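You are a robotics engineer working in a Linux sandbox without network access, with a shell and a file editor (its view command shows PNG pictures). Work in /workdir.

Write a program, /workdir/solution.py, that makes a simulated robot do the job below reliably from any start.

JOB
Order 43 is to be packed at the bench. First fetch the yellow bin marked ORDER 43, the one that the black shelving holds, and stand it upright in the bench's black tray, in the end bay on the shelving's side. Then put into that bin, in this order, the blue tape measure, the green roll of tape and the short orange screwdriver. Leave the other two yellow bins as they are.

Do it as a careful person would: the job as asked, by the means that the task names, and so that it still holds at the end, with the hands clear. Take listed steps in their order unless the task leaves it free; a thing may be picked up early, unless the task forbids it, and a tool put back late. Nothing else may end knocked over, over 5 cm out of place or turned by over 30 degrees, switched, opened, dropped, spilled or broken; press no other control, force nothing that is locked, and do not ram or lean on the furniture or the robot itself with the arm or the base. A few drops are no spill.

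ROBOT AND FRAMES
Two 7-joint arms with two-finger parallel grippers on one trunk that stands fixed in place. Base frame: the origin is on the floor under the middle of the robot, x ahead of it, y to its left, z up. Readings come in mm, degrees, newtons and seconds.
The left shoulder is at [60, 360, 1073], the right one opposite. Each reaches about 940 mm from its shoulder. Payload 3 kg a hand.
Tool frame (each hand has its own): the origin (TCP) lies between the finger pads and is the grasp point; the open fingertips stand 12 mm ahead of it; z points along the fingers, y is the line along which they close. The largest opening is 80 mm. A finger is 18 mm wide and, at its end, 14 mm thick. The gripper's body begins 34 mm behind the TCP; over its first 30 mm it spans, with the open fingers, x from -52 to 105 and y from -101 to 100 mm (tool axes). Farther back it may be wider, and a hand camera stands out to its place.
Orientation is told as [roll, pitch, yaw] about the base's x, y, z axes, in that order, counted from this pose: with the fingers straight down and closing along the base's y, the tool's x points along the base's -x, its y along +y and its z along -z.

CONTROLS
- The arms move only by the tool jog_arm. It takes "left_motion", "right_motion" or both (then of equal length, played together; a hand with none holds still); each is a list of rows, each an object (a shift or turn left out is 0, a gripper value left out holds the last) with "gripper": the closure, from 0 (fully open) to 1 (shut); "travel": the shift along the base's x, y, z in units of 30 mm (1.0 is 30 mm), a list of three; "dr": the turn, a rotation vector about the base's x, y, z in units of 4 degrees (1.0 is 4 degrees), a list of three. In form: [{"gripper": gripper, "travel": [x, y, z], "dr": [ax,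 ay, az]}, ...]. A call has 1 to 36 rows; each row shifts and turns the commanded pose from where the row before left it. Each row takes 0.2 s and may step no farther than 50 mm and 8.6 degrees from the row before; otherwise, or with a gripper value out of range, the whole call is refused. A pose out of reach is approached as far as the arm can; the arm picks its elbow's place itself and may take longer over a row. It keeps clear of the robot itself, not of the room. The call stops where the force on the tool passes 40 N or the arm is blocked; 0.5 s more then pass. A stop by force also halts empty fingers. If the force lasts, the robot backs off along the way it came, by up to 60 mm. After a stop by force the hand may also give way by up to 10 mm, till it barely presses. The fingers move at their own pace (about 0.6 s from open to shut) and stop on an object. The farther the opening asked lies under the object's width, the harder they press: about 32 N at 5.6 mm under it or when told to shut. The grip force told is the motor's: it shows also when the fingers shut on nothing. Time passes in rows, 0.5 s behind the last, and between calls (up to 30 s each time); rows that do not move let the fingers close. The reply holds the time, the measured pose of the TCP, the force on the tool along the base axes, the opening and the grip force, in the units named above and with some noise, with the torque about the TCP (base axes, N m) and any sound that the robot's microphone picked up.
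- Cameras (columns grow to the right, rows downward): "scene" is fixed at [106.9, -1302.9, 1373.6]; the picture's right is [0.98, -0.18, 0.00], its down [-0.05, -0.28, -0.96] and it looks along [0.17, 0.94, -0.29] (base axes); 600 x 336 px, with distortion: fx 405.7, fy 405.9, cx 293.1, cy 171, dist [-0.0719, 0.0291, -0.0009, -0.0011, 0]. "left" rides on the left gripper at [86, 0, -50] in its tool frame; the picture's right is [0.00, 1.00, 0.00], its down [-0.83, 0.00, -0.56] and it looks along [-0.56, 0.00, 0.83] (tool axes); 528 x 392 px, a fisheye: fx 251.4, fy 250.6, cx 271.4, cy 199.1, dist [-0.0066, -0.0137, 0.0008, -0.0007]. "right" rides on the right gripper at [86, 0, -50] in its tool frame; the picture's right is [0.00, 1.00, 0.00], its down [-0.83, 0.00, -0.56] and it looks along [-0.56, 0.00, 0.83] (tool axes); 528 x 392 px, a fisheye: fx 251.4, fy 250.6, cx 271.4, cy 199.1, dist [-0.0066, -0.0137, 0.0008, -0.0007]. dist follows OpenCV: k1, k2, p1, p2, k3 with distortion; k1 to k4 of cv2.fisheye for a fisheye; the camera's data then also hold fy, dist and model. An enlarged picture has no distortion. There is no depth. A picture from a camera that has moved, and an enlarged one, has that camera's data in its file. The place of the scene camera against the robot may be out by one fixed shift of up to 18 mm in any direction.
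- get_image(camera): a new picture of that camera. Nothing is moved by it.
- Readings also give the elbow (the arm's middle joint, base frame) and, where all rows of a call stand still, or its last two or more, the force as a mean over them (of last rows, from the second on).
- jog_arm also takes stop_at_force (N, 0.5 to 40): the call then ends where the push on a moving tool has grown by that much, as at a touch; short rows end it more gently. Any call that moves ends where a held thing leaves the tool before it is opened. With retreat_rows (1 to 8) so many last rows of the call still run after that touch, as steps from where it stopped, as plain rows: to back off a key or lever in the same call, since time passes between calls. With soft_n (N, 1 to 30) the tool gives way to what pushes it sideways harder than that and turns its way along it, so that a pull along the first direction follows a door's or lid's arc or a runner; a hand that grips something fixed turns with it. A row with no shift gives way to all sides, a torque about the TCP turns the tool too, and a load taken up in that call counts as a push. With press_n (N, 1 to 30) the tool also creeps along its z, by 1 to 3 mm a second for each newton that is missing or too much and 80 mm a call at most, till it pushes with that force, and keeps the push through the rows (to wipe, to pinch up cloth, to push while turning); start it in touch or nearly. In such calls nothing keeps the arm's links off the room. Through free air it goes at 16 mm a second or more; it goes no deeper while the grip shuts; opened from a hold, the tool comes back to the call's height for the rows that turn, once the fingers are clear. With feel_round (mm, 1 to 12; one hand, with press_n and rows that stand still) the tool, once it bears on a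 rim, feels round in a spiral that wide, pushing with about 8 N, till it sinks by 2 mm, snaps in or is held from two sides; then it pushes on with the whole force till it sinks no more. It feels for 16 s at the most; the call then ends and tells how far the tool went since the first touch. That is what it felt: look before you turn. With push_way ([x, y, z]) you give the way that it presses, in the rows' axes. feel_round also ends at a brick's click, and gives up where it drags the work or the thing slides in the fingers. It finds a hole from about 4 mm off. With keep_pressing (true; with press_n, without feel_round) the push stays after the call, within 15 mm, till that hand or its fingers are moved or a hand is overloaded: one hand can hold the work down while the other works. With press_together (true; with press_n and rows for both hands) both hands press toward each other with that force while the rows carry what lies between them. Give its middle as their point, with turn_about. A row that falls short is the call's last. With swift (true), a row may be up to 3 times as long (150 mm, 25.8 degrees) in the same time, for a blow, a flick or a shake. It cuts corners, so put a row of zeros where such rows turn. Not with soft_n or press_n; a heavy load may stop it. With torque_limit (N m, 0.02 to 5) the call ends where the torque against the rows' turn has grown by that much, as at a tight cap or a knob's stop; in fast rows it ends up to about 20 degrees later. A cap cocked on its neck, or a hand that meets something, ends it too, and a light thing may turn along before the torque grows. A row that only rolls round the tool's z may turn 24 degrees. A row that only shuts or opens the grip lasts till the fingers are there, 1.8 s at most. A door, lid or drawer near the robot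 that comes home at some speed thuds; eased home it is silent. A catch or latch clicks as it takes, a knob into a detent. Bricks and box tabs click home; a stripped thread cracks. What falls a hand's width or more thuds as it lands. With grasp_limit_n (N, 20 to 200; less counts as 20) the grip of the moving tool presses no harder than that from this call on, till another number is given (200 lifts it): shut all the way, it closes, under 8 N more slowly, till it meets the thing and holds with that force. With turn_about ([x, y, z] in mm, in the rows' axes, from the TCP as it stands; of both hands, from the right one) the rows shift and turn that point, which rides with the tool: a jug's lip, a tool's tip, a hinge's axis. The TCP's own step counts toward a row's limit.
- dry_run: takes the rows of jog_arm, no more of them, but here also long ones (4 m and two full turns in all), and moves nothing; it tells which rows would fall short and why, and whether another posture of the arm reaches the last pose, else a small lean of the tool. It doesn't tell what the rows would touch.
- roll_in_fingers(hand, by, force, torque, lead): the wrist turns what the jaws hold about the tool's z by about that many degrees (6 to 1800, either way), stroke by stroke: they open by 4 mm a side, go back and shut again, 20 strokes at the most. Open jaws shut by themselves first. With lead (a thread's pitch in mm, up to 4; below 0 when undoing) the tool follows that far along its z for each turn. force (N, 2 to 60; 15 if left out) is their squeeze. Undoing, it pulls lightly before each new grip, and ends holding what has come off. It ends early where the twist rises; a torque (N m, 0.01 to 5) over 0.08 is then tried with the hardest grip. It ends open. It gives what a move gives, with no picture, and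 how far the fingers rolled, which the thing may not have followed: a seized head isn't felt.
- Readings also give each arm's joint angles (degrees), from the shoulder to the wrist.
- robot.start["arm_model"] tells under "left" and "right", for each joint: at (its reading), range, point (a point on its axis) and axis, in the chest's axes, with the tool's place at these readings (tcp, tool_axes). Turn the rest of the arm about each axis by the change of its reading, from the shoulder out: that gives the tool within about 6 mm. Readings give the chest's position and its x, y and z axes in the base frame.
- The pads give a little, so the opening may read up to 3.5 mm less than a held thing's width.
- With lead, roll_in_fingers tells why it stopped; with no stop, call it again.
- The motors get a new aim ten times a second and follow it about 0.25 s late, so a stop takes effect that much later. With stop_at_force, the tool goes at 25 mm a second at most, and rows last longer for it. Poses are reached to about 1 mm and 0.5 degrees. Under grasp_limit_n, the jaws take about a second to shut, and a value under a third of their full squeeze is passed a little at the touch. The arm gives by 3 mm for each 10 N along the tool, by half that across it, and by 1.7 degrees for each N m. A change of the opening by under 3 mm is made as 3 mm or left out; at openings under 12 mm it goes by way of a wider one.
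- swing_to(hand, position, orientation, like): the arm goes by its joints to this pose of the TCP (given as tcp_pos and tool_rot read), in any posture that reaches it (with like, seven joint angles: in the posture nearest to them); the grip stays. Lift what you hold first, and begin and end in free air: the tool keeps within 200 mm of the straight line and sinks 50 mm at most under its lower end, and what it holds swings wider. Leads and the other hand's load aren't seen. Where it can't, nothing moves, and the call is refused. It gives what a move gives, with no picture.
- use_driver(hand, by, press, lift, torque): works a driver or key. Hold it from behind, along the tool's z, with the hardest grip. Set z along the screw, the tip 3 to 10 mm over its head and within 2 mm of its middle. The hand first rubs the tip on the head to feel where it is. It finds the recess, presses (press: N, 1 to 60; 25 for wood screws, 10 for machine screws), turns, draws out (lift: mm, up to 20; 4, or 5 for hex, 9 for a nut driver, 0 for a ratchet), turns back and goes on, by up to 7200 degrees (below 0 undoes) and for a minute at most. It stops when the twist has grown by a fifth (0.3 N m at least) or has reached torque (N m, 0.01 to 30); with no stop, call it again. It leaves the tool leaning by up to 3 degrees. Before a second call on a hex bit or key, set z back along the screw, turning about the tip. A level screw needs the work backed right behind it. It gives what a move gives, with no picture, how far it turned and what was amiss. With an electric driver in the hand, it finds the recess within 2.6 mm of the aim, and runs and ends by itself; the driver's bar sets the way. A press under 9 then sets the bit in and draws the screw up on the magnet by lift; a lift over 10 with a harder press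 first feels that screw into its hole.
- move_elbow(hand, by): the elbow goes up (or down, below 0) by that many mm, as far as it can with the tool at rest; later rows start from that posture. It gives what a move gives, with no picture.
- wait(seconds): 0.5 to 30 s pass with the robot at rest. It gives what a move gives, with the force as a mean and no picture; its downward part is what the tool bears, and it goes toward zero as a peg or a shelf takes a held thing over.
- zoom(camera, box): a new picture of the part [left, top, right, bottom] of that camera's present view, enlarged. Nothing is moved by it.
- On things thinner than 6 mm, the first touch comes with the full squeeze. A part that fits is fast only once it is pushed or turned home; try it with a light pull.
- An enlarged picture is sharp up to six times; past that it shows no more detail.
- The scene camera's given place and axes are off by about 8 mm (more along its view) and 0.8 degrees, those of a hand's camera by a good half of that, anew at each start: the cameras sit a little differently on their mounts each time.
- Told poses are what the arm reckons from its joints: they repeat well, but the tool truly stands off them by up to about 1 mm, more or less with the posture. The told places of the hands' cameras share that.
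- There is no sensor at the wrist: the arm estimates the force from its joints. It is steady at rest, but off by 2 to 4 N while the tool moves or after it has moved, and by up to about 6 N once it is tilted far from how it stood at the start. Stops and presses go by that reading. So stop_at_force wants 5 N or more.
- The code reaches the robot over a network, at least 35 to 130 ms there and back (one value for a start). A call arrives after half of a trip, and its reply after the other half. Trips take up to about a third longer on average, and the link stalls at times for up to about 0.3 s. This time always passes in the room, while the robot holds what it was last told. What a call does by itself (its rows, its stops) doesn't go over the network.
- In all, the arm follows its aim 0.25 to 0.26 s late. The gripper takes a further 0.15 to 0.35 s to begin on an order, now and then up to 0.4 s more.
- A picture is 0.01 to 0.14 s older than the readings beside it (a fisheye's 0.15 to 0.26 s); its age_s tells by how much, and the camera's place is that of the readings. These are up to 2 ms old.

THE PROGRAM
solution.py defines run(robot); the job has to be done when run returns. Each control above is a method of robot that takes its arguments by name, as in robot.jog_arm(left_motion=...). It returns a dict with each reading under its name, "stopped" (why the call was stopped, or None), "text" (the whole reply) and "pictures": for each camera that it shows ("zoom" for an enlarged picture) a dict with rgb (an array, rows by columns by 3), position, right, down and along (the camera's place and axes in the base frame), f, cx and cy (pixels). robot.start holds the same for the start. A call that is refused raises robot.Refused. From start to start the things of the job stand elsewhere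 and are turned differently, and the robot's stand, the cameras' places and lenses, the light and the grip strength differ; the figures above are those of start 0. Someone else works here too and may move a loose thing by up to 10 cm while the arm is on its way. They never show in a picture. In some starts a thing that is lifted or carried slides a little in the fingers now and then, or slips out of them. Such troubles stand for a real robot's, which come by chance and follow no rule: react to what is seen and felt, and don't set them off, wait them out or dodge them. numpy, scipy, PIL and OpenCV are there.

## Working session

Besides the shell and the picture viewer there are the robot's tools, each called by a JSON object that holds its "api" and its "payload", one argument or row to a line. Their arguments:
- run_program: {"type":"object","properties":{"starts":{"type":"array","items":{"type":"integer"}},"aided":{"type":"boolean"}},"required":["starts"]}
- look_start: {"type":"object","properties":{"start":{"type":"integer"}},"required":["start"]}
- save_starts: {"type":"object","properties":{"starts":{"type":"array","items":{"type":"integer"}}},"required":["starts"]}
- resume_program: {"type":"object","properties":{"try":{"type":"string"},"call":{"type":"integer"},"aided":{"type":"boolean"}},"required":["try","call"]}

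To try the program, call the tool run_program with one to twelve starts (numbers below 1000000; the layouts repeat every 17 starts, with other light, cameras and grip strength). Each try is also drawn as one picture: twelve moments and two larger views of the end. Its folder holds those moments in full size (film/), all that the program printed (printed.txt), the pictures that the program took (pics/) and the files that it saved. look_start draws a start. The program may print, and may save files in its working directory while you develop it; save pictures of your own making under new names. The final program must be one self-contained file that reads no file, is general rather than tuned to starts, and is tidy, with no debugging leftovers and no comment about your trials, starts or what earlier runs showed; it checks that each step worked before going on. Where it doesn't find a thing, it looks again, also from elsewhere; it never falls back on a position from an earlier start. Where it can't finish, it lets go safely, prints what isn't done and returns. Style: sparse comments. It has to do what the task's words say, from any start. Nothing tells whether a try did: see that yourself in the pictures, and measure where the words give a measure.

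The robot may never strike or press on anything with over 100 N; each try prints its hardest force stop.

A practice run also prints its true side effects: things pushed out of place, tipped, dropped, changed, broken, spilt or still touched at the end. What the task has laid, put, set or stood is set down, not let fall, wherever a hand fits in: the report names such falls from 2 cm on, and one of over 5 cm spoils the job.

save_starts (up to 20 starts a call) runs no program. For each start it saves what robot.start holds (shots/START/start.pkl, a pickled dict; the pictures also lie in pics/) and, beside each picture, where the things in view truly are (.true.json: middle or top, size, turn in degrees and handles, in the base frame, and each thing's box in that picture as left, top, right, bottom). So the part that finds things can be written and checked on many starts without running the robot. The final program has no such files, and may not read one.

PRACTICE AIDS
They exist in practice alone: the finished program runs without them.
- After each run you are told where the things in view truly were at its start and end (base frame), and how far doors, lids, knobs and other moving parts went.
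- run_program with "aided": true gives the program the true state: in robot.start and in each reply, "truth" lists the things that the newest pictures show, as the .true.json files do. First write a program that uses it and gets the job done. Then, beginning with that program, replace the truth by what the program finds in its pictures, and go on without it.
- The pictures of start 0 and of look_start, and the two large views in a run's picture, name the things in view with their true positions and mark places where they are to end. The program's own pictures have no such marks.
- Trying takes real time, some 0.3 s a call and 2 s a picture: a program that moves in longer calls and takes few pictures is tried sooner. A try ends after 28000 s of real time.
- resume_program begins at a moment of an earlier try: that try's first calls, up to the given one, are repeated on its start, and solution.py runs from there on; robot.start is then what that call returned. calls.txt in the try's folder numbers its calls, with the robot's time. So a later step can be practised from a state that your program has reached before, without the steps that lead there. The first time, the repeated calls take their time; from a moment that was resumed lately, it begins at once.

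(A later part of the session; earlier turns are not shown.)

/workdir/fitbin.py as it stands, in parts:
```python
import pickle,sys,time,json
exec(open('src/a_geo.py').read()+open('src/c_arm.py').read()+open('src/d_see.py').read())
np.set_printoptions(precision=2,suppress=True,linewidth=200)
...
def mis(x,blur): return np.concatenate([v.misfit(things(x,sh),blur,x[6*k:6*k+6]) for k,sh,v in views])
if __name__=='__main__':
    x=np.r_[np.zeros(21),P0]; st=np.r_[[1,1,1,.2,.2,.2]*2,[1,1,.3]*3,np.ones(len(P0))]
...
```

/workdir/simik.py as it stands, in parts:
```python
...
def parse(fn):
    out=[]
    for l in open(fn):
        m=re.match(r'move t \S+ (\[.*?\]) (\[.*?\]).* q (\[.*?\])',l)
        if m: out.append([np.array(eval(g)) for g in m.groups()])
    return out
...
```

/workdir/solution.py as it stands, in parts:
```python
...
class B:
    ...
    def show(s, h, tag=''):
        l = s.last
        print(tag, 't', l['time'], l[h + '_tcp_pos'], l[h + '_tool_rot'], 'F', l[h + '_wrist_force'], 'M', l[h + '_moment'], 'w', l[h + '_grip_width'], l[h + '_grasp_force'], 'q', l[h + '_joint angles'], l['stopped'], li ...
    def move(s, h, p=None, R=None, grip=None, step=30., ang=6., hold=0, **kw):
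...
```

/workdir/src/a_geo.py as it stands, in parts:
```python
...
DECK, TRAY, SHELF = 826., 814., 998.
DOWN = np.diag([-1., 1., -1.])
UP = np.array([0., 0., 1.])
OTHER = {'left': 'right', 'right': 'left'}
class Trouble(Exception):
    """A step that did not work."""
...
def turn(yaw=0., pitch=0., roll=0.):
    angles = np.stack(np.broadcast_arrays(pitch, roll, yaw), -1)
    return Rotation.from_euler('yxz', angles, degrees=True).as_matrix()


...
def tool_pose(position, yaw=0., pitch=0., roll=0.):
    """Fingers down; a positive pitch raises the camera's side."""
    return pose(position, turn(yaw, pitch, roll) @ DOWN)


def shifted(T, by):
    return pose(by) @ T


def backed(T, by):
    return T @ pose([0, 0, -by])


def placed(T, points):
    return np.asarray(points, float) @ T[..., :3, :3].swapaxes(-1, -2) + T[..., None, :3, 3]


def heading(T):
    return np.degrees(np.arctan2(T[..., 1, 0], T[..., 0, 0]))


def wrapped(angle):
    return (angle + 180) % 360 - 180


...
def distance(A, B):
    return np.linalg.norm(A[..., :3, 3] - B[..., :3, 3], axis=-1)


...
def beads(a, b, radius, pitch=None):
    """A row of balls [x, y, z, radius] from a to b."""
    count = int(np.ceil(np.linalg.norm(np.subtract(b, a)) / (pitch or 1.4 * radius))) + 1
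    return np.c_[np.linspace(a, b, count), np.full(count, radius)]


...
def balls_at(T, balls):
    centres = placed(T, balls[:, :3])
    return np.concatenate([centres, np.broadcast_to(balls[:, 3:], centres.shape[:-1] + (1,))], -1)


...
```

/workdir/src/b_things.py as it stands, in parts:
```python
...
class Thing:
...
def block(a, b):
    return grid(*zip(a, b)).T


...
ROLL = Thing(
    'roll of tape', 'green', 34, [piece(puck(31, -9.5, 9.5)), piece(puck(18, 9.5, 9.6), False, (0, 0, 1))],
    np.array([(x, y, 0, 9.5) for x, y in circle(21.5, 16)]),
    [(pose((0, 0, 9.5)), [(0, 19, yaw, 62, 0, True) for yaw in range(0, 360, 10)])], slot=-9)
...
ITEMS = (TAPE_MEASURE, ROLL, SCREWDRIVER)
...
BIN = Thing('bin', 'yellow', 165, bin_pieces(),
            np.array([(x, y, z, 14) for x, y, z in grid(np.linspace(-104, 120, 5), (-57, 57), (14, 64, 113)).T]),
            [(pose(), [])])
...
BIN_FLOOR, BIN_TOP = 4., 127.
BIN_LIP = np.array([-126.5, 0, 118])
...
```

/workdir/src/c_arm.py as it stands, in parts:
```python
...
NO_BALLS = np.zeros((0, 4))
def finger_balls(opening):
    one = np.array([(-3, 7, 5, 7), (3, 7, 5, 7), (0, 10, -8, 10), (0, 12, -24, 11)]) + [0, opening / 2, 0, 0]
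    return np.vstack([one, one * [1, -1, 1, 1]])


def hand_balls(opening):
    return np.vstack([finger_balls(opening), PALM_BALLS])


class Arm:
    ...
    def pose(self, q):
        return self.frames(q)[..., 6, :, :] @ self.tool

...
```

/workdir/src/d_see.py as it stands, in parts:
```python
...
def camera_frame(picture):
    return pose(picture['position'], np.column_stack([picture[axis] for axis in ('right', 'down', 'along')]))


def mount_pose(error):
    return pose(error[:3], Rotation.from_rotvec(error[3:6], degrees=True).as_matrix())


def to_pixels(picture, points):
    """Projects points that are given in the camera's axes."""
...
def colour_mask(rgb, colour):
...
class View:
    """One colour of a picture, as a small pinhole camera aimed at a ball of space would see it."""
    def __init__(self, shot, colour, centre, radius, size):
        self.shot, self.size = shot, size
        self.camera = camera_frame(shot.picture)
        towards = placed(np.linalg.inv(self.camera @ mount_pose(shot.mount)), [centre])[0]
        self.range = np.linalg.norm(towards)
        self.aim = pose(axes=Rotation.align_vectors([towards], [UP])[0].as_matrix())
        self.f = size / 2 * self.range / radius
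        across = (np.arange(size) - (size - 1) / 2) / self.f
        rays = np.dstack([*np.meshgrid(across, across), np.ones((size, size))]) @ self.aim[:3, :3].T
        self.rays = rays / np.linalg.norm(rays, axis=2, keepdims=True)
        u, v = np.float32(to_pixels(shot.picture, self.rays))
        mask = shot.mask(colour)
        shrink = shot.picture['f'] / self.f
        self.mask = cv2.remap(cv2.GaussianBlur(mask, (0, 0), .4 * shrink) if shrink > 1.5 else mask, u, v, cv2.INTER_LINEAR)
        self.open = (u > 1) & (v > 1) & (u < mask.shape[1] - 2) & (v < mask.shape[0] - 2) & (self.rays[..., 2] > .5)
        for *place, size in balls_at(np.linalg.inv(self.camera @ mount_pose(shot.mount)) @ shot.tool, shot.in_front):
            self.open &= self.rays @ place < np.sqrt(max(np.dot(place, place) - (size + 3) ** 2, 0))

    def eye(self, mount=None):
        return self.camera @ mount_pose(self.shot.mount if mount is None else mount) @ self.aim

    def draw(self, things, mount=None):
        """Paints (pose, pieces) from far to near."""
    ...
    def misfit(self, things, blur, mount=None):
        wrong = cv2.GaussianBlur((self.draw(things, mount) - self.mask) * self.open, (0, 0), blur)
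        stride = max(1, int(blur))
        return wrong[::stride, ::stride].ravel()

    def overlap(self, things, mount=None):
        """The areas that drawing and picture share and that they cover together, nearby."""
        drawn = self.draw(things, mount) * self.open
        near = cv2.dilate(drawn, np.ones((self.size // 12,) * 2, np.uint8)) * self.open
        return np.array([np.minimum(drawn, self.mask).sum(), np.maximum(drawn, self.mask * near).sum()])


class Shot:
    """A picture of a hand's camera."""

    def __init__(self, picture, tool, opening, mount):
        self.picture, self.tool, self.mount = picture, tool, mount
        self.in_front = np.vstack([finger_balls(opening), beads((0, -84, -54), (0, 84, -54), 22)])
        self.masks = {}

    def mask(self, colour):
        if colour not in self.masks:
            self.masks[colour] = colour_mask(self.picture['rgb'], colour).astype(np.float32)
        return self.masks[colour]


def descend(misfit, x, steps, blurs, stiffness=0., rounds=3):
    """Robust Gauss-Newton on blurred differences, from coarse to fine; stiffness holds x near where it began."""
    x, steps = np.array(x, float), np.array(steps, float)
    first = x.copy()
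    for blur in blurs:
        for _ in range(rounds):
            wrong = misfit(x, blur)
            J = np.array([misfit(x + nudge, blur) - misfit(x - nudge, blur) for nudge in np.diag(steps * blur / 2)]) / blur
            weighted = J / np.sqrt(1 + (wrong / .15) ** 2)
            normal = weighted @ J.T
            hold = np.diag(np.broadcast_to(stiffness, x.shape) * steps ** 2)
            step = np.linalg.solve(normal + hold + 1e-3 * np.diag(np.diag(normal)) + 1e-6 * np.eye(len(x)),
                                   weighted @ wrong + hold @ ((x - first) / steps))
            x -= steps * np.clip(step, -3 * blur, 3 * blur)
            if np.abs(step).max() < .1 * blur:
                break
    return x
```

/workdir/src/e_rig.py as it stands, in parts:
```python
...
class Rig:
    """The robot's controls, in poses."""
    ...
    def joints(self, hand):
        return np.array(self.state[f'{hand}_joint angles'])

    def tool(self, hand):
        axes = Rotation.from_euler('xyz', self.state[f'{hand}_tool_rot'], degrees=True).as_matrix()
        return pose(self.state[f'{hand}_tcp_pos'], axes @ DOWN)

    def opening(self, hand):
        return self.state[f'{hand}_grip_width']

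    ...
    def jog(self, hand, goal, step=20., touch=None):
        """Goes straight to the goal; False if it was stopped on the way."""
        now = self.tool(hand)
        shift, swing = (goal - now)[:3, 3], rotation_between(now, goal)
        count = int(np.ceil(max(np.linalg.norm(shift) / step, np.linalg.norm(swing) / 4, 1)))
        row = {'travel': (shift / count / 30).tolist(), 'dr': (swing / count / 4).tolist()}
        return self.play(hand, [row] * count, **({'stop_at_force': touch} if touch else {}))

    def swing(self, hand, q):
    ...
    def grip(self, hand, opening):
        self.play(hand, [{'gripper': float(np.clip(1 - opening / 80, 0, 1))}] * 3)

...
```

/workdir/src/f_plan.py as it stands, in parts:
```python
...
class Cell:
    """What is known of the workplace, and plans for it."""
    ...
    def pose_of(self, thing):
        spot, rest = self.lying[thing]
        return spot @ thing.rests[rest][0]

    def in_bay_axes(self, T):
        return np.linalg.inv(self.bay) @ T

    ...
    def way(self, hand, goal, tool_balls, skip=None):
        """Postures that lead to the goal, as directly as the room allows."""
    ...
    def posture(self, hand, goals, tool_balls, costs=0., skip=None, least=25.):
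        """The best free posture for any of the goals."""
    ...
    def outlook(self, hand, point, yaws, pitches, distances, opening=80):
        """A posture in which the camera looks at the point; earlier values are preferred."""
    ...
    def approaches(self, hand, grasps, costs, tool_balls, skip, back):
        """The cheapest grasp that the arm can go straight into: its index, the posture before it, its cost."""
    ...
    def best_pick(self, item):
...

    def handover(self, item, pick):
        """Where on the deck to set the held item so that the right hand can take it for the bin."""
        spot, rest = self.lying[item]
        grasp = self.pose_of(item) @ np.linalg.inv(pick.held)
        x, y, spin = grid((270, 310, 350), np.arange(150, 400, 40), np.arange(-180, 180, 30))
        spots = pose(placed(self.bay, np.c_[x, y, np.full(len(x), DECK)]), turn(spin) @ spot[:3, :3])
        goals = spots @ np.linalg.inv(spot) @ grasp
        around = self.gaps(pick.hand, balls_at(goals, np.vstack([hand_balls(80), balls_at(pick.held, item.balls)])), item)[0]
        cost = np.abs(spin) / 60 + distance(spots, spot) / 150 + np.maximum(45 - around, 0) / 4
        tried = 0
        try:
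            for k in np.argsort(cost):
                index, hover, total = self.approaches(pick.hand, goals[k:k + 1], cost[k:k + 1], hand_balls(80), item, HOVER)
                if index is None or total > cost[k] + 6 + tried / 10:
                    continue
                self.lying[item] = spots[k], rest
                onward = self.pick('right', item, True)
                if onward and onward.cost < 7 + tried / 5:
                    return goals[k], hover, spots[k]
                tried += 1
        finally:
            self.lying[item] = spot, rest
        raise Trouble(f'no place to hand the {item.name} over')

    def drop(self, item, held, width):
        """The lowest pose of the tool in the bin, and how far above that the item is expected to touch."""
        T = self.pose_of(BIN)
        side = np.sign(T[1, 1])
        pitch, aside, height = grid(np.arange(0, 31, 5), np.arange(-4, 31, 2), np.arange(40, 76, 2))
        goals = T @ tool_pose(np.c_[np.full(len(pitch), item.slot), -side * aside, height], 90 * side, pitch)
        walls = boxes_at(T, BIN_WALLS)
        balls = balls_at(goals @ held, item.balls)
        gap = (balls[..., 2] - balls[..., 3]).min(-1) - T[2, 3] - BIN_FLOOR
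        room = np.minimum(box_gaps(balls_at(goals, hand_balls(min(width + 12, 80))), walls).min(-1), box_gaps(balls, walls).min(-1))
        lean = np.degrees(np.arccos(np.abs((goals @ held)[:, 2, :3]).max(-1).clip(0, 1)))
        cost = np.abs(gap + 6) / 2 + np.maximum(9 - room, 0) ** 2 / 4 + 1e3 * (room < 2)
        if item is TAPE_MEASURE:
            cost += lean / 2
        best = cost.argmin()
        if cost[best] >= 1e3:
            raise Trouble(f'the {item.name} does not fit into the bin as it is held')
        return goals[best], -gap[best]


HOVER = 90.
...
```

```bash
cd /workdir; python3 - <<'E'
s=open('src/d_see.py').read()
a=s.index("class Shot:"); b=s.index("def descend")
s=s[:a]+'''class Shot:
    """A picture of a hand's camera; mount is that camera's error of place and aim."""

    def __init__(self, picture, tool, opening, mount):
        self.picture, self.tool, self.mount = picture, tool, mount
        self.in_front = np.vstack([finger_balls(opening), beads((0, -84, -54), (0, 84, -54), 22)])
        self.masks = {}

    def mask(self, colour):
        if colour not in self.masks:
            self.masks[colour] = colour_mask(self.picture['rgb'], colour).astype(np.float32)
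        return self.masks[colour]

    def eye(self, mount=None):
        return camera_frame(self.picture) @ mount_pose(self.mount if mount is None else mount)

    def sample(self, image, points):
        local = placed(np.linalg.inv(self.eye()), points)
        u, v = np.float32(to_pixels(self.picture, local))
        return cv2.remap(image, u, v, cv2.INTER_LINEAR) * (local[..., 2] > .45 * np.linalg.norm(local, axis=-1))

    def patches(self, colour, frame, xs, ys, height):
        """Where the colour shows on a level plane, the largest patch first."""
        points = placed(frame, np.dstack([*np.meshgrid(xs, ys), np.full((len(ys), len(xs)), height)]))
        found = self.sample(self.mask(colour), points)
        count, labels = cv2.connectedComponents(cv2.dilate(np.uint8(found > .3), np.ones((13, 13), np.uint8)))
        weights = sorted((found * (labels == label) for label in range(1, count)), key=np.sum, reverse=True)
        return [np.tensordot(weight, points) / weight.sum() for weight in weights if weight.sum() > 4]


'''+s[b:]
s=s.replace('''        self.camera = camera_frame(shot.picture)
        towards = placed(np.linalg.inv(self.camera @ mount_pose(shot.mount)), [centre])[0]
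        self.range = np.linalg.norm(towards)
''','''        to_eye = np.linalg.inv(shot.eye())
        towards = placed(to_eye, [centre])[0]
''').replace("size / 2 * self.range / radius","size / 2 * np.linalg.norm(towards) / radius")
s=s.replace('''        for *place, size in balls_at(np.linalg.inv(self.camera @ mount_pose(shot.mount)) @ shot.tool, shot.in_front):
            self.open &= self.rays @ place < np.sqrt(max(np.dot(place, place) - (size + 3) ** 2, 0))
''','''        for *place, bulk in balls_at(to_eye @ shot.tool, shot.in_front):
            self.open &= self.rays @ place < np.sqrt(max(np.dot(place, place) - (bulk + 3) ** 2, 0))
''').replace("return self.camera @ mount_pose(self.shot.mount if mount is None else mount) @ self.aim","return self.shot.eye(mount) @ self.aim")
a=s.index("    def overlap("); b=s.index("class Shot:")
s=s[:a]+'''    def overlap(self, things, mount=None):
        """The areas that drawing and picture share, that they cover together nearby, and of the whole drawing."""
        whole = self.draw(things, mount)
        drawn = whole * self.open
        near = cv2.dilate(drawn, np.ones((self.size // 12,) * 2, np.uint8)) * self.open
        return np.array([np.minimum(drawn, self.mask).sum(), np.maximum(drawn, self.mask * near).sum(), whole.sum()])

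    def slide(self, T, pieces, rest_of_mask, blur):
        """The level shift that lays the drawn thing best on the picture, and how well."""
        drawn = cv2.GaussianBlur(self.draw([(T, pieces)]), (0, 0), blur)
        seen = np.float32(self.open)
        gain = (2 * cv2.filter2D(rest_of_mask, -1, drawn, borderType=cv2.BORDER_CONSTANT)
                - cv2.filter2D(.75 * seen - .75, -1, drawn ** 2, borderType=cv2.BORDER_CONSTANT) - (drawn ** 2).sum())
        _, best, _, peak = cv2.minMaxLoc(gain)
        eye = self.eye()
        local = placed(np.linalg.inv(eye), T[None, :3, 3])[0]
        ray = eye[:3, :3] @ (local / local[2] + np.r_[np.subtract(peak, self.size // 2) / self.f, 0])
        return eye[:3, 3] + ray * (T[2, 3] - eye[2, 3]) / min(ray[2], -1e-3) - T[:3, 3], best


'''+s[b:]
s+='''def agreement(views, things, mount=None):
    shared, together, whole = sum(view.overlap(things, mount) for view in views)
    return shared / max(together, .4 * whole, 1)


def spot_at(x, floor):
    return pose((x[0], x[1], floor), turn(x[2]))


def locate(thing, shots, place, floor, spread, yaws=range(0, 360, 15), beside=()):
    """How the thing lies within spread of the place: its spot, the index of its rest, and the fit from 0 to 1."""
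    size, beside = (240 if thing.colour == 'yellow' else 128), list(beside)
    middle = floor + (75 if thing.colour == 'yellow' else thing.rests[0][0][2, 3])

    def views_about(point, radius):
        return [View(shot, thing.colour, (point[0], point[1], middle), radius, size) for shot in shots]

    wide = views_about(place, thing.radius + spread)[0]
    blur = size * thing.radius / (thing.radius + spread) / 40
    target = cv2.GaussianBlur(wide.mask * wide.open * (1 - wide.draw(beside)), (0, 0), blur)
    guesses = []
    for rest, yaw in itertools.product(range(len(thing.rests)), yaws):
        shift, gain = wide.slide(spot_at((*place[:2], yaw), floor) @ thing.rests[rest][0], thing.pieces, target, blur)
        guesses.append((gain, rest, np.r_[place[:2] + shift[:2], yaw]))
    guesses.sort(key=lambda guess: -guess[0])
    views = views_about(guesses[0][2], 1.35 * thing.radius)
    results = []
    for _, rest, x in guesses:
        if len(results) == 4:
            break
        if any(rest == old[1] and abs(wrapped(x[2] - heading(old[0]))) < 35 for old in results):
            continue

        def scene(x):
            return beside + [(spot_at(x, floor) @ thing.rests[rest][0], thing.pieces)]

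        step = 2.7 * thing.radius / size
        x = descend(lambda x, blur: np.concatenate([view.misfit(scene(x), blur) for view in views]),
                    x, (step, step, 90 * step / thing.radius), (6, 3, 1.5), (0, 0, 1e-4))
        seen = sum(view.overlap(scene(x)) - view.overlap(beside) for view in views)
        wrong = sum(np.abs(view.misfit(scene(x), 1)).sum() for view in views)
        results.append((spot_at(x, floor), rest, seen[0] / max(seen[1], .4 * seen[2], 1), wrong))
    return min(results, key=lambda result: result[3])[:3]


def calibrate(shots, bins, bins_known):
    """The camera's mount error, and the poses of the standing bins, from pictures of them."""
    middle = np.mean(bins, 0)[:3, 3] + 70 * UP
    views = [View(shot, 'yellow', middle, 290, 320) for shot in shots]

    def scene(x):
        moves = np.zeros((len(bins), 3)) if bins_known else x[6:].reshape(-1, 3)
        return [(T @ spot_at(move, 0), BIN.pieces) for T, move in zip(bins, moves)]

    free = 0 if bins_known else len(bins)
    x = descend(lambda x, blur: np.concatenate([view.misfit(scene(x), blur, x[:6]) for view in views]),
                np.zeros(6 + 3 * free), [1.5] * 3 + [.25] * 3 + [1.5, 1.5, .6] * free, (6, 3, 1.5, 1),
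                [.05] * 3 + [8] * 3 + [0] * 3 * free)
    return x[:6], [T for T, _ in scene(x)], agreement(views, scene(x), x[:6])


'''
open('src/d_see.py','w').write(s)
E
cat > src/g_job.py <<'E'
# ---------------------------------------------------------------- the job

PAIR = Thing('pair of bins', 'yellow', 215, [(points + [0, y, 0], True) for y in (-83.5, 83.5) for points, _ in BIN.pieces],
             NO_BALLS, [(pose(), [])])
PAIR_TO_BAY = np.array([13.5, -255.5, -TRAY])
BIN_IN_BAY = pose((10, 0, TRAY), turn(180))


class Job:
    def __init__(self, robot):
        self.rig = Rig(robot)
        self.cell = Cell(self.rig)
        self.calibrated = set()
        self.done = []

    # ---- moving

    def travel(self, hand, goal, load=NO_BALLS, skip=None):
        """Goes to a posture through free air; False if it was stopped."""
        balls = np.vstack([hand_balls(self.rig.opening(hand)), load])
        return all(self.rig.swing(hand, q) for q in self.cell.way(hand, goal, balls, skip))

    def go(self, hand, goal):
        if not (self.travel(hand, goal) or self.travel(hand, goal)):
            raise Trouble(f'the {hand} arm was stopped on its way')

    def parked(self, hand):
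        return tool_pose((330, 1.25 * self.rig.arms[hand].shoulder[1], 1300))

    def park(self, hand):
        goal = self.parked(hand)
        if distance(self.rig.tool(hand), goal) > 30:
            self.go(hand, self.cell.posture(hand, goal[None], hand_balls(80)))

    def look(self, hand, point, yaws, pitches, distances):
        self.go(hand, self.cell.outlook(hand, np.asarray(point, float), yaws, pitches, distances))
        return self.rig.shot(hand)

    def lower(self, hand, goal, touch_height):
        """Goes down to the goal, slowly from a little over the height above it at which a touch is expected."""
        if self.rig.jog(hand, shifted(goal, (max(touch_height, 0) + 10) * UP), 5, touch=9):
            self.rig.jog(hand, goal, 1.5, touch=6)
        dbg('lowered', hand, 'above goal', (self.rig.tool(hand) - goal)[:3, 3], 'expected', touch_height, self.rig.state['stopped'])  #DBG

    def holds(self, hand, width):
        return abs(self.rig.opening(hand) - width) < max(6, .25 * width)

    def bay_point(self, x, y, z):
        return placed(self.cell.bay, [(x, y, z)])[0]

    # ---- finding

    def survey(self):
        """Finds the two standing bins and from them the bay, and calibrates the right camera on them."""
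        rig, cell = self.rig, self.cell
        for hand in OTHER:
            level = self.parked(hand)
            level[2, 3] = max(level[2, 3], rig.tool(hand)[2, 3] + 20)
            rig.jog(hand, level, 35)
        for point in ((430, -50), (600, -150), (450, 150), (350, -250)):
            shot = self.look('right', (*point, 900), (0, -20), (10, 20), (520,))
            spot, _, fit = locate(PAIR, [shot], np.array(point), TRAY, 220, (-8, 0, 8))
            dbg('pair', spot[:3, 3], heading(spot), fit)  #DBG
            if fit > .75:
                break
        else:
            raise Trouble('the tray was not found')
        cell.other_bins = [spot @ pose((0, y, 0)) for y in (-83.5, 83.5)]
        cell.bay = pose(spot[:3, 3] + PAIR_TO_BAY)
        self.calibrate('right', [shot], (-80, 90, 170))
        cell.bay = pose(np.mean(cell.other_bins, 0)[:3, 3] + PAIR_TO_BAY)
        shot = self.look('right', self.bay_point(40, 0, DECK), (0, -20), (25, 15), (330,))
        dbg_shot('bay', shot, self)  #DBG
        dbg('bay', cell.bay[:3, 3], [(T[:3, 3], heading(T)) for T in cell.other_bins])  #DBG

    def calibrate(self, hand, shots, yaws):
        middle = np.mean(self.cell.other_bins, 0)[:3, 3] + 90 * UP
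        for yaw, away in zip(yaws, (400, 300, 340)):
            shots.append(self.look(hand, middle, (yaw, yaw + 20, yaw - 20), (12, 24, 0), (away, away + 60)))
        for shot in shots: dbg_shot('cal', shot, self)  #DBG
        mount, bins, fit = calibrate(shots, self.cell.other_bins, bool(self.calibrated))
        dbg('mount', hand, mount, fit)  #DBG
        if fit < .8:
            raise Trouble(f'the {hand} camera could not be calibrated')
        self.rig.mounts[hand], self.cell.other_bins = mount, bins
        self.calibrated.add(hand)

    def spot_bin(self, shots, place, floor, spread, yaws=range(0, 360, 15)):
        beside = [(T, BIN.pieces) for T in self.cell.other_bins] if floor < SHELF else []
        spot, _, fit = locate(BIN, shots, place, floor, spread, yaws, beside)
        dbg_seen(BIN, shots, spot, 0, fit, self)  #DBG
        if fit > .7:
            self.cell.lying[BIN] = spot, 0
        return fit > .7

    def check_bin(self, shot):
        """Looks for the bin about where it was last."""
        spot = self.cell.pose_of(BIN)
        return self.spot_bin([shot], spot[:3, 3], spot[2, 3], 110, heading(spot) + np.arange(-30, 31, 10))

    def find_bin(self, shelf_first):
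        shelf = [(self.bay_point(x, -520, SHELF), (-90, -70, -110)) for x in (-310, -60, -500)]
        tray = [(self.bay_point(0, 0, TRAY), yaws) for yaws in ((70, 50), (0, -20))]
        for place, yaws in shelf + tray if shelf_first else tray + shelf:
            try:
                shot = self.look('right', place + 70 * UP, yaws, (0, -12, 12), (370, 430))
            except Trouble:
                continue
            if self.spot_bin([shot], place, place[2], 170):
                return
        raise Trouble('the bin was not found')

    def floor_under(self, point):
        x, y, _ = point - self.cell.bay[:3, 3]
        return TRAY if -166 < x < 160 and -85 < y < 430 else DECK

    def spot_item(self, item, shot, near=None):
        """Looks for the item on the bench, at the patches of its colour; True if it is found."""
        places = shot.patches(item.colour, self.cell.bay, np.arange(-160, 540, 3), np.arange(-130, 620, 3), DECK + 25)
        if near is not None:
            places = [place for place in places if np.linalg.norm((place - near)[:2]) < 150]
        found = [locate(item, [shot], place, self.floor_under(place), 30, (0,) if item is ROLL else range(0, 360, 15))
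                 for place in places[:3]]
        spot, rest, fit = max(found, key=lambda result: result[2], default=(pose(), 0, 0))
        dbg_seen(item, [shot], spot, rest, fit, self)  #DBG
        if fit > .4:
            self.cell.lying[item] = spot, rest
        return fit > .4

    def find_item(self, item):
        """Looks over the deck from several sides, noting all the items that are still to be packed."""
        self.park('left')
        for (x, y), yaws in (((330, 250), (10, 30)), ((330, 380), (60, 90)), ((300, 100), (-60, -40)),
                             ((200, 150), (170, 150)), ((100, 250), (90, 60))):
            try:
                shot = self.look('right', self.bay_point(x, y, DECK + 20), yaws, (0, 12, -12), (340, 400))
            except Trouble:
                continue
            if item in [other for other in ITEMS if other.name not in self.done and self.spot_item(other, shot)]:
                return
        raise Trouble(f'the {item.name} was not found')

    # ---- the bin

    def bin_in_bay(self):
        T = self.cell.in_bay_axes(self.cell.pose_of(BIN))
        feet = placed(T, block((-118, -66, 0), (96, 66, 0)))
        return bool((np.abs(feet[:, :2]) < (163, 79)).all()) and T[2, 3] < SHELF

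    def bin_grasps(self):
        lean = np.array([8, 14, 20, 26])
        return self.cell.pose_of(BIN) @ tool_pose(BIN_LIP, 90, 0, -lean), (lean - 8) / 2

    def take_bin(self):
        """Grips the bin by the lip of its back wall and lifts it; its pose in the hand, or None."""
        rig, cell = self.rig, self.cell
        for _ in range(5):
            grasps, costs = self.bin_grasps()
            index, hover, _ = cell.approaches('right', grasps, costs, hand_balls(48), BIN, HOVER)
            if index is None:
                raise Trouble('the bin stands where the hand cannot take it')
            grasp = grasps[index]
            if distance(rig.tool('right'), backed(grasp, HOVER)) < 15:
                break
            self.go('right', hover)
            if not self.check_bin(rig.shot('right')):
                return None
        else:
            return None
        rig.grip('right', 48)
        if rig.jog('right', backed(grasp, 45)) and rig.jog('right', grasp, 4, touch=9):
            dbg_shot('bin_at', rig.shot('right'), self)  #DBG
            rig.grip('right', 0)
            dbg('bin grip', rig.opening('right'), rig.state['right_grasp_force'])  #DBG
            if self.holds('right', 15):
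                rig.jog('right', shifted(grasp, 35 * UP), 6)
                dbg_shot('bin_lifted', rig.shot('right'), self)  #DBG
                if self.holds('right', 15):
                    return np.linalg.inv(grasp) @ cell.pose_of(BIN)
        dbg('bin grasp failed', rig.state['stopped'], rig.opening('right'))  #DBG
        rig.grip('right', 48)
        rig.jog('right', backed(rig.tool('right'), HOVER))
        rig.grip('right', 80)
        return None

    def set_bin(self, held):
        rig, cell = self.rig, self.cell
        load = balls_at(held, BIN.balls)
        goal = cell.bay @ BIN_IN_BAY @ np.linalg.inv(held)
        above = cell.posture('right', shifted(goal, 190 * UP)[None], np.vstack([hand_balls(15), load]), skip=BIN)
        if self.travel('right', above, load, BIN) and self.holds('right', 15):
            dbg_shot('bin_above', rig.shot('right'), self)  #DBG
            rig.jog('right', shifted(goal, 50 * UP), 12)
            dbg_shot('bin_low', rig.shot('right'), self)  #DBG
            self.lower('right', shifted(goal, -10 * UP), 10)
        dbg('bin set', rig.state['stopped'], rig.opening('right'))  #DBG
        rig.grip('right', 48)
        rig.jog('right', backed(rig.tool('right'), HOVER))
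        rig.grip('right', 80)
        cell.lying[BIN] = cell.bay @ BIN_IN_BAY, 0

    def fetch_bin(self):
        carried = False
        for _ in range(6):
            self.find_bin(not carried)
            if self.bin_in_bay():
                self.done.append(BIN.name)
                return
            held = self.take_bin()
            if held is not None:
                self.set_bin(held)
                carried = True
        raise Trouble('the bin could not be stood in its bay')

    # ---- the items

    def recheck(self, hand, item):
        """Looks at the item from close by; how far it lies from where it was thought to, or None if it is not seen."""
        before = self.cell.pose_of(item)
        if not (self.spot_item(item, self.rig.shot(hand, before[:3, 3], 75), before[:3, 3])
                or self.spot_item(item, self.rig.shot(hand), before[:3, 3])):
            del self.cell.lying[item]
            return None
        return distance(before, self.cell.pose_of(item))

    def take(self, item):
        """Picks the item up; the pick, or None if that failed."""
        rig, cell = self.rig, self.cell
        seen_from = None
        for _ in range(7):
            pick = cell.best_pick(item)
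            hand, hover = pick.hand, backed(pick.grasp, HOVER)
            dbg('pick', item.name, hand, pick.direct, 'cost', pick.cost, pick.grasp[:3, 3], dbg_angles(pick.grasp), pick.hover)  #DBG
            if hand == seen_from and distance(rig.tool(hand), hover) < 35 and np.abs(rig.joints(hand) - pick.hover).max() < 25:
                break
            self.park(OTHER[hand])
            if hand not in self.calibrated:
                self.calibrate(hand, [], (-90, 0, 90))
            self.go(hand, pick.hover)
            if self.recheck(hand, item) is None:
                return None
            seen_from = hand
        else:
            return None
        rig.jog(hand, hover)
        rig.jog(hand, backed(pick.grasp, 55))
        dbg_shot('near ' + item.name, rig.shot(hand), self)  #DBG
        if rig.jog(hand, pick.grasp, 3, touch=8):
            dbg_shot('at ' + item.name, rig.shot(hand), self)  #DBG
            rig.grip(hand, 0)
            dbg('grip', rig.opening(hand), rig.state[hand + '_grasp_force'])  #DBG
            if rig.opening(hand) > 20:
                rig.jog(hand, shifted(backed(rig.tool(hand), 15), 25 * UP), 6)
                dbg_shot('lifted ' + item.name, rig.shot(hand), self)  #DBG
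                if rig.opening(hand) > 20:
                    return pick
        dbg('grasp failed', rig.state['stopped'], rig.opening(hand))  #DBG
        rig.grip(hand, 80)
        rig.jog(hand, hover)
        del cell.lying[item]
        return None

    def hand_over(self, item, pick):
        rig, cell, hand = self.rig, self.cell, pick.hand
        goal, hover, spot = cell.handover(item, pick)
        dbg('handover', goal[:3, 3], dbg_angles(goal))  #DBG
        rest = cell.lying.pop(item)[1]
        if self.travel(hand, hover, balls_at(pick.held, item.balls)) and rig.opening(hand) > 20:
            rig.jog(hand, shifted(goal, 35 * UP))
            dbg_shot('over ' + item.name, rig.shot(hand), self)  #DBG
            self.lower(hand, shifted(goal, -4 * UP), 4)
            cell.lying[item] = spot, rest
        dbg('handed', rig.state['stopped'], rig.opening(hand))  #DBG
        rig.grip(hand, 80)
        rig.jog(hand, backed(rig.tool(hand), HOVER))

    def put_in(self, item, pick):
        rig, cell = self.rig, self.cell
        del cell.lying[item]
        load, width = balls_at(pick.held, item.balls), rig.opening('right')
        balls = np.vstack([hand_balls(width), load])
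        goal, touch = cell.drop(item, pick.held, width)
        rise = TRAY + BIN_TOP + 25 - (balls_at(goal, balls) @ [0, 0, 1, -1]).min()
        above = shifted(goal, rise * UP)
        gate = shifted(above, (self.bay_point(235, 20, 0) - above[:3, 3]) * [1, 1, 0])
        for via in (gate, above):
            if not self.travel('right', cell.posture('right', via[None], balls, least=10), load) or rig.opening('right') < 20:
                dbg('lost', rig.state['stopped'], rig.opening('right'))  #DBG
                rig.grip('right', 80)
                return
        dbg_shot('above ' + item.name, rig.shot('right'), self)  #DBG
        dbg('drop', placed(np.linalg.inv(cell.pose_of(BIN)), goal[None, :3, 3]), dbg_angles(goal), touch)  #DBG
        rig.jog('right', above)
        self.lower('right', goal, touch)
        dbg_shot('down ' + item.name, rig.shot('right'), self)  #DBG
        rig.grip('right', width + 12)
        dbg_shot('let ' + item.name, rig.shot('right'), self)  #DBG
        rig.jog('right', above, 10)
        rig.grip('right', 80)
        self.done.append(item.name)
        self.check_bin(self.look('right', cell.pose_of(BIN)[:3, 3] + 50 * UP, (90, 70), (30, 20), (330,)))

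    def pack(self, item):
        for _ in range(8):
            if item not in self.cell.lying:
                self.find_item(item)
            pick = self.take(item)
            if pick:
                (self.put_in if pick.direct else self.hand_over)(item, pick)
            if item.name in self.done:
                return
        raise Trouble(f'the {item.name} could not be put into the bin')


def run(robot):
    job = Job(robot)
    dbg_start(job)  #DBG
    try:
        job.survey()
        job.fetch_bin()
        for item in ITEMS:
            job.pack(item)
        job.park('right')
    except Trouble as trouble:
        print('Not done:', trouble)
    finally:  #DBG
        dbg_end()  #DBG
E
cat > src/z_dbg.py <<'E'


import pickle, time
np.set_printoptions(precision=1, suppress=True, linewidth=220)
DBG = {'log': []}
TRUE_NAMES = {'bin': 'parts bin', 'tape measure': 'tape measure', 'roll of tape': 'insulating tape', 'screwdriver': 'stubby screwdriver'}
def dbg_fmt(a):
    if isinstance(a, (float, np.floating)): return f'{a:.2f}'
    if isinstance(a, (list, tuple)): return '(' + ' '.join(dbg_fmt(b) for b in a) + ')'
    return str(a)
def dbg(*a): print(f"[{DBG['job'].rig.state['time']:.0f}s c{DBG['n']}]", *[dbg_fmt(b) for b in a])
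def dbg_angles(T): return Rotation.from_matrix(T[:3, :3] @ DOWN).as_euler('yxz', degrees=True)[[2, 0, 1]]
def dbg_start(job):
    DBG.update(job=job, n=0, truth={}, log=[], t0=time.process_time())
    robot = job.rig.robot
    class Spy:
        Refused = robot.Refused; start = robot.start
        def __getattr__(self, name):
            def call(**kw):
                DBG['n'] += 1
                try: r = getattr(robot, name)(**kw)
                except robot.Refused as e:
                    dbg('REFUSED', name, str(e)[:200]); raise
                extra = [l for l in r['text'].split('\n') if not l.startswith(('time', 'left_', 'right_', 'chest', 'picture', 'truth')) and l.strip()]
                if name not in ('zoom', 'get_image') and (r['stopped'] or extra): dbg('>>', name, r['stopped'], ' | '.join(extra)[:260])
                for t in r.get('truth') or []:
                    if t['name'] in TRUE_NAMES.values() and not (t['name'] == 'parts bin' and abs(t['yaw'] + 90) < 5 and t['centre'][1] > -150):
                        DBG['truth'][t['name']] = (DBG['n'], t)
                return r
            return call
    job.rig.robot = Spy()
def dbg_true(name):
    n, t = DBG['truth'].get(TRUE_NAMES[name], (None, None))
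    return t if n == DBG['n'] else None
def dbg_shot(tag, shot, job, extra=None):
    pic = dict(shot.picture); pic['rgb'] = cv2.imencode('.png', pic['rgb'])[1]
    hand = min(OTHER, key=lambda h: distance(job.rig.tool(h), shot.tool))
    DBG['log'].append(dict(tag=tag, n=DBG['n'], pic=pic, tool=shot.tool, in_front=shot.in_front, mount=shot.mount, truth=job.rig.state.get('truth'), hand=hand,
                           bay=job.cell.bay, bins=job.cell.other_bins, extra=extra, opening=job.rig.opening(hand), lying={k.name: v for k, v in job.cell.lying.items()}))
    name = 'bin' if tag.startswith('bin_') else tag.partition(' ')[2]
    t = dbg_true(name) if name in TRUE_NAMES and not tag.startswith('seen') else None
    if t: dbg(' ', tag, 'true', t['centre'], t['yaw'], 'tilt', t.get('tilt'), 'foot', t['foot_top_z'][0], 'in tool', placed(np.linalg.inv(shot.tool), [t['centre']])[0], 'w', job.rig.opening(hand))
def dbg_seen(thing, shots, spot, rest, fit, job):
    for shot in shots: dbg_shot('seen ' + thing.name, shot, job, (spot, rest, fit))
    t = dbg_true(thing.name)
    err = '' if not t else f"err {spot[:2, 3] - t['centre'][:2]} {wrapped(heading(spot) - t['yaw'] - 90 * (thing is BIN)) * (thing is not ROLL):.1f} tilt {t.get('tilt')}"
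    dbg('seen', thing.name, spot[:3, 3], f'{heading(spot):.1f}', 'rest', rest, 'fit', fit, err)
def dbg_end():
    dbg('cpu', time.process_time() - DBG['t0'])
    pickle.dump(DBG['log'], open('log.pkl', 'wb'))
E
cat > build.sh <<'E'
#!/bin/bash
cd /workdir/src
if [ "$1" = final ]; then cat a_geo.py b_things.py c_arm.py d_see.py e_rig.py f_plan.py g_job.py | grep -v '#DBG' > ../solution.py
else cat a_geo.py b_things.py c_arm.py d_see.py e_rig.py f_plan.py g_job.py z_dbg.py > ../solution.py; fi
cat a_geo.py b_things.py c_arm.py d_see.py e_rig.py f_plan.py g_job.py z_dbg.py > ../dev.py
python3 -m pyflakes ../solution.py 2>/dev/null; python3 -c "import ast;ast.parse(open('../solution.py').read())"
E
chmod +x build.sh; ./build.sh
cat > t1.py <<'E'
from dev import *
import json
NAMES={v:k for k,v in TRUE_NAMES.items()}
class Fake:
    class Refused(Exception): pass
    def __init__(s,n): s.start=pickle.load(open(f'shots/{n}/start.pkl','rb'))
def truth(n):
    T={}
    for c in ('scene','left','right'):
        for t in json.load(open(f'shots/{n}/pics/000_{c}.true.json'))['things']: T.setdefault(t['name'],t)
    return T
if __name__=='__main__':
  for n in range(17):
    job=Job(Fake(n)); rig,cell=job.rig,job.cell; T=truth(n); bay=np.array(T['right tray bay']['top'])*[1,1,0]
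    sh=Shot(rig.lenses['left'],rig.tool('left'),80,np.zeros(6)); t=time.time()
    spot,_,fit=locate(PAIR,[sh],np.array((430,-50)),TRAY,220,(-8,0,8))
    o=f"{n} pair {spot[:3,3]+PAIR_TO_BAY-bay} {heading(spot):.1f} {fit:.2f} {time.time()-t:.1f}s"
    cell.bay=pose(bay)
    for it in ITEMS:
        t=time.time(); tr=T[TRUE_NAMES[it.name]]
        pl=sh.patches(it.colour,cell.bay,np.arange(-160,540,3),np.arange(-130,620,3),DECK+25)
        f=[locate(it,[sh],p,DECK,30,(0,) if it is ROLL else range(0,360,15)) for p in pl[:3]]
        s,r,fit=max(f,key=lambda r:r[2],default=(pose(),0,0))
        o+=f" | {len(pl)} {s[:2,3]-tr['centre'][:2]} {wrapped(heading(s)-tr['yaw'])*(it is not ROLL):.0f} r{r} {fit:.2f} {time.time()-t:.1f}s"
    print(o)
E
python3 t1.py
```

```text
0 pair [ 0.  -7.9  0. ] 0.1 0.97 0.1s | 1 [-16.5  -7.4] -1 r1 0.68 0.5s | 1 [ 5.4 -9.8] -0 r0 0.74 0.1s | 1 [-3.1 -9.9] -11 r0 0.66 0.3s
1 pair [-0.1 -2.9  0. ] 0.0 0.96 0.1s | 1 [-10.2  -5.1] -7 r0 0.42 0.6s | 1 [-5.  -1.1] -0 r0 0.81 0.1s | 1 [ 8.3 34.8] 174 r0 0.76 0.2s
2 pair [13.9 -7.4  0. ] 0.1 0.95 0.1s | 1 [ 8.8 -8.4] -2 r0 0.62 0.4s | 1 [10.4 -9.8] 0 r0 0.74 0.0s | 1 [10.1 -8.9] 2 r0 0.74 0.2s
3 pair [-6.3 -3.9  0. ] -0.3 0.97 0.1s | 1 [-9.7 -8.6] 0 r0 0.34 0.4s | 1 [-6.3 -6.9] -0 r0 0.78 0.0s | 1 [-7.8 -7.4] -4 r0 0.73 0.2s
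4 pair [0.2 2.4 0. ] 0.0 0.97 0.1s | 6 [1.8 1.6] 1 r0 0.48 1.2s | 1 [-3.5  2.4] 0 r0 0.72 0.0s | 1 [-3.2  1.7] -2 r0 0.67 0.2s
5 pair [ 1.4 -7.   0. ] 0.2 0.96 0.1s | 1 [  3. -11.] -7 r0 0.44 0.5s | 1 [ 1.1 -7.3] -0 r0 0.75 0.1s | 1 [ 0.7 -8.8] -2 r0 0.70 0.3s
6 pair [-3.3  3.7  0. ] 0.4 0.98 0.1s | 1 [-4.6  5.2] 0 r0 0.62 0.5s | 1 [-6.3  4.9] -0 r0 0.78 0.1s | 1 [-3.7  5.8] -4 r0 0.61 0.2s
7 pair [-3.8  2.7  0. ] 0.2 0.96 0.1s | 1 [-2.2  2.6] 0 r0 0.49 0.5s | 1 [-1.7  4. ] -0 r0 0.57 0.1s | 2 [-13.8   4.3] 0 r0 0.61 0.5s
8 pair [-0.4  1.8  0. ] 0.6 0.98 0.1s | 1 [1.5 4.2] 2 r0 0.63 0.6s | 1 [3.4 3.9] -0 r0 0.60 0.1s | 1 [-2.7  8.1] -11 r0 0.60 0.3s
9 pair [ 0.2 -7.8  0. ] 0.0 0.97 0.1s | 1 [-3.2 -9.3] -5 r0 0.70 0.6s | 1 [-3.8 -8.9] 0 r0 0.67 0.1s | 1 [-10.4  -8.3] -11 r0 0.62 0.3s
10 pair [7.1 8.1 0. ] 0.4 0.97 0.1s | 1 [ 3.2 11.6] 1 r0 0.65 0.6s | 1 [ 7.4 10.2] -0 r0 0.62 0.0s | 1 [-0.1 10.4] -1 r0 0.75 0.3s
11 pair [-2.5 -4.1  0. ] 0.6 0.97 0.1s | 1 [-4.1 -3.7] -5 r0 0.49 0.6s | 1 [-5.1 -3.3] 0 r0 0.71 0.1s | 1 [-8.1 -3.6] 12 r0 0.70 0.3s
12 pair [1.3 1.  0. ] 0.2 0.97 0.1s | 1 [-0.9  1.5] -7 r0 0.60 0.6s | 1 [-0.2  1.5] 0 r0 0.66 0.1s | 1 [-1.7  2.6] 3 r0 0.74 0.3s
13 pair [-14.1  -0.3   0. ] 0.1 0.97 0.1s | 1 [-14.9  -0.8] -1 r0 0.53 0.6s | 1 [-14.7  -0.9] -0 r0 0.71 0.1s | 3 [-17.4  -2.6] -1 r0 0.64 0.8s
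14 pair [-0.3  1.7  0. ] -0.2 0.97 0.1s | 1 [-5.5 -5.9] -11 r0 0.27 0.6s | 1 [-8.6 -0.1] 0 r0 0.73 0.1s | 1 [-7.8  0.9] -0 r0 0.71 0.3s
15 pair [-1.8  6.1  0. ] 0.3 0.95 0.1s | 2 [-3.   8.5] 1 r0 0.66 1.1s | 1 [-3.9  6.8] 0 r0 0.81 0.1s | 1 [-9.3  8.2] 18 r0 0.71 0.3s
16 pair [-2.4  0.8  0. ] -0.1 0.96 0.1s | 1 [-3.3 -0.1] -1 r0 0.65 0.5s | 1 [-2.9 -0.9] 0 r0 0.79 0.1s | 1 [-0.9  0.2] 4 r0 0.70 0.3s
```

```bash
cd /workdir; cat > t2.py <<'E'
from t1 import *
import sys
def setq(rig,h,q):
    T=rig.arms[h].pose(q); rig.state=dict(rig.state)
    rig.state.update({h+'_joint angles':list(q),h+'_tcp_pos':T[:3,3],h+'_tool_rot':Rotation.from_matrix(T[:3,:3]@DOWN).as_euler('xyz',degrees=True)})
def setup(n):
    job=Job(Fake(n)); rig,cell=job.rig,job.cell; T=truth(n); bay=np.array(T['right tray bay']['top'])*[1,1,0]
    cell.bay=pose(bay); cell.other_bins=[pose(bay+(-14,172,TRAY)),pose(bay+(-13,339,TRAY))]
    rig.swing=lambda h,q:(setq(rig,h,q),True)[1]
    for h in OTHER: setq(rig,h,cell.posture(h,job.parked(h)[None],hand_balls(80)))
    cell.lying[BIN]=cell.bay@BIN_IN_BAY,0
    for it in ITEMS:
        t=T[TRUE_NAMES[it.name]]; cell.lying[it]=spot_at((*t['centre'][:2],t['yaw']),DECK),0
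    return job
def plan(job,it):
    rig,cell=job.rig,job.cell; o=''
    for k in range(3):
        p=cell.best_pick(it); o+=f" [{p.hand[0]} {'D' if p.direct else 'relay'} {p.cost:.1f} {dbg_angles(p.grasp).round().astype(int).tolist()} w{p.width:.0f} sk{wrapped(heading(p.grasp@p.held)-heading(cell.pose_of(it))):.0f}]"
        job.park(OTHER[p.hand]); job.go(p.hand,p.hover); load=balls_at(p.held,it.balls)
        if p.direct:
            del cell.lying[it]; goal,touch=cell.drop(it,p.held,p.width)
            balls=np.vstack([hand_balls(p.width),load])
            rise = TRAY + BIN_TOP + 25 - (balls_at(goal, balls) @ [0, 0, 1, -1]).min()
            above = shifted(goal, rise * UP); gate = shifted(above, (job.bay_point(235, 20, 0) - above[:3, 3]) * [1, 1, 0])
            for via in (gate,above): job.travel('right',cell.posture('right',via[None],balls,least=10),load)
            return o+f" drop {placed(np.linalg.inv(cell.pose_of(BIN)), goal[None, :3, 3])[0]} p{dbg_angles(goal)[1]:.0f} t{touch:.0f}"
        g,hover,spot=cell.handover(it,p); rest=cell.lying.pop(it)[1]; job.travel(p.hand,hover,load); cell.lying[it]=spot,rest
        o+=f" ->{(spot[:2,3]-cell.bay[:2,3]).round()}"
    return o+' NOT DIRECT'
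if __name__=='__main__':
  for n in map(int,sys.argv[1:]):
    job=setup(n)
    for it in ITEMS:
        t=time.time()
        try: o=plan(job,it)
        except Trouble as e: o=' TROUBLE '+str(e); job.cell.lying.pop(it,None)
        print(n,it.name[:4],o,f'{time.time()-t:.1f}s',flush=True)
E
export OMP_NUM_THREADS=1 OPENBLAS_NUM_THREADS=1; (python3 t2.py 0 1 2 3 4 5 6 7 8 > o1.txt 2>&1 &  python3 t2.py 9 10 11 12 13 14 15 16 > o2.txt 2>&1; wait); cat o1.txt o2.txt
```

```text
0 tape  [r relay 21.2 [165, 30, 0] w70 sk-10] ->[310. 150.] [r D 2.6 [-155, 15, 0] w32 sk0] drop [75. 18. 50.] p15 t6 2.2s
0 roll  [r D 4.1 [-158, 20, 0] w62 sk0] drop [-9. 20. 46.] p15 t-21 0.5s
0 scre  TROUBLE no place to hand the screwdriver over 4.7s
1 tape  [r relay 13.9 [157, 40, 0] w32 sk-20] ->[310. 310.] [r D 4.4 [-93, 25, 0] w32 sk0] drop [75. 20. 54.] p15 t5 1.4s
1 roll  [r D 3.3 [-37, -10, 0] w62 sk0] drop [-9. 20. 46.] p15 t-15 0.2s
1 scre  [r D 4.7 [-109, 25, 0] w35 sk0] drop [-9. 28. 42.] p20 t-20 0.1s
2 tape  [r D 3.0 [42, 5, 0] w32 sk0] drop [75. 16. 54.] p5 t2 0.1s
2 roll  TROUBLE no place to hand the roll of tape over 7.5s
2 scre  TROUBLE no place to hand the screwdriver over 6.1s
3 tape  [r D 2.7 [-178, 20, 0] w32 sk0] drop [75. 20. 52.] p15 t6 0.1s
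3 roll  [r D 2.5 [165, 5, 0] w62 sk0] drop [-9. 20. 46.] p15 t-19 0.7s
3 scre  TROUBLE no place to hand the screwdriver over 6.2s
4 tape  [r D 2.7 [28, 20, 0] w32 sk0] drop [75. 20. 52.] p15 t6 0.1s
4 roll  [r D 3.9 [-173, 25, 0] w62 sk0] drop [-9. 20. 46.] p15 t-19 0.6s
4 scre  TROUBLE no place to hand the screwdriver over 5.5s
5 tape  [r D 3.4 [-168, 20, 0] w32 sk0] drop [75. 20. 52.] p15 t6 0.5s
5 roll  TROUBLE no place to hand the roll of tape over 15.6s
5 scre  TROUBLE no place to hand the screwdriver over 6.3s
6 tape  [r D 2.7 [20, 25, 0] w32 sk0] drop [75. 20. 54.] p15 t5 0.1s
6 roll  [r D 2.9 [-164, 15, 0] w62 sk0] drop [-9. 20. 46.] p15 t-23 0.5s
6 scre  [r D 4.2 [-127, -5, 0] w35 sk0] drop [-9. 30. 48.] p25 t4 0.1s
7 tape  [r D 5.5 [40, 25, 0] w32 sk0] drop [75. 20. 54.] p15 t5 0.1s
7 roll  [r D 2.4 [157, 5, 0] w62 sk0] drop [-9. 20. 46.] p15 t-19 0.8s
7 scre  [r relay 7.9 [-176, 30, 0] w35 sk20] ->[350. 230.] [r D 4.1 [74, -15, 0] w35 sk0] drop [-9. 26. 46.] p15 t6 2.3s
8 tape  [r D 2.6 [-85, 15, 0] w32 sk0] drop [75. 18. 50.] p15 t6 0.1s
8 roll  [r D 2.5 [152, 5, 0] w62 sk0] drop [-9. 20. 46.] p15 t-19 0.7s
8 scre  TROUBLE no place to hand the screwdriver over 9.6s
9 tape  [r relay 5.1 [114, 30, 0] w32 sk10] ->[350. 150.] [r D 0.7 [104, 25, 0] w32 sk0] drop [75. 20. 54.] p15 t5 1.4s
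9 roll  [r D 2.4 [121, 5, 0] w62 sk0] drop [-9. 20. 46.] p15 t-19 0.6s
9 scre  TROUBLE no place to hand the screwdriver over 9.1s
10 tape  [r D 3.3 [-84, 20, 0] w32 sk0] drop [75. 20. 52.] p15 t6 0.1s
10 roll  [r D 2.4 [139, 5, 0] w62 sk0] drop [-9. 20. 46.] p15 t-19 0.7s
10 scre  [r relay 9.9 [-122, 40, 0] w35 sk0] ->[350. 270.] [r D 2.6 [58, 5, 0] w35 sk0] drop [-9. 30. 48.] p25 t-6 1.8s
11 tape  [r D 2.5 [3, 10, 0] w32 sk0] drop [75. 14. 52.] p10 t4 0.1s
11 roll  [r D 2.5 [135, 5, 0] w62 sk0] drop [-9. 20. 46.] p15 t-19 0.8s
11 scre  TROUBLE no place to hand the screwdriver over 6.4s
12 tape  [r relay 13.6 [112, 50, 0] w32 sk20] ->[350. 150.] [r D 2.7 [-178, 10, 0] w32 sk0] drop [75. 14. 52.] p10 t4 0.8s
12 roll  [r D 5.7 [-158, 35, 0] w62 sk0] drop [-9. 24. 46.] p15 t-16 0.4s
12 scre  [r D 2.4 [60, 5, 0] w35 sk0] drop [-9. 30. 48.] p25 t-6 0.1s
13 tape  [r D 2.5 [28, 10, 0] w32 sk0] drop [75. 14. 52.] p10 t4 0.1s
13 roll  TROUBLE no place to hand the roll of tape over 33.5s
13 scre  TROUBLE no place to hand the screwdriver over 6.7s
14 tape  [r D 2.8 [-152, 15, 0] w32 sk0] drop [75. 18. 50.] p15 t6 0.1s
14 roll  [r D 3.3 [-168, 20, 0] w62 sk0] drop [-9. 20. 46.] p15 t-21 0.5s
14 scre  [r D 2.5 [-6, 5, 0] w35 sk0] drop [-9. 30. 48.] p25 t-6 0.1s
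15 tape  [r D 4.3 [32, 25, 0] w32 sk0] drop [75. 20. 54.] p15 t5 0.1s
15 roll  [r D 2.4 [127, 5, 0] w62 sk0] drop [-9. 20. 46.] p15 t-19 1.0s
15 scre  [r relay 10.8 [150, 30, 0] w35 sk30] ->[350. 230.] [r D 1.4 [120, 15, 0] w35 sk0] drop [-9. 30. 48.] p25 t-17 2.2s
16 tape  TROUBLE no place to hand the tape measure over 5.5s
16 roll  TROUBLE no place to hand the roll of tape over 8.1s
16 scre  TROUBLE no place to hand the screwdriver over 2.2s
```

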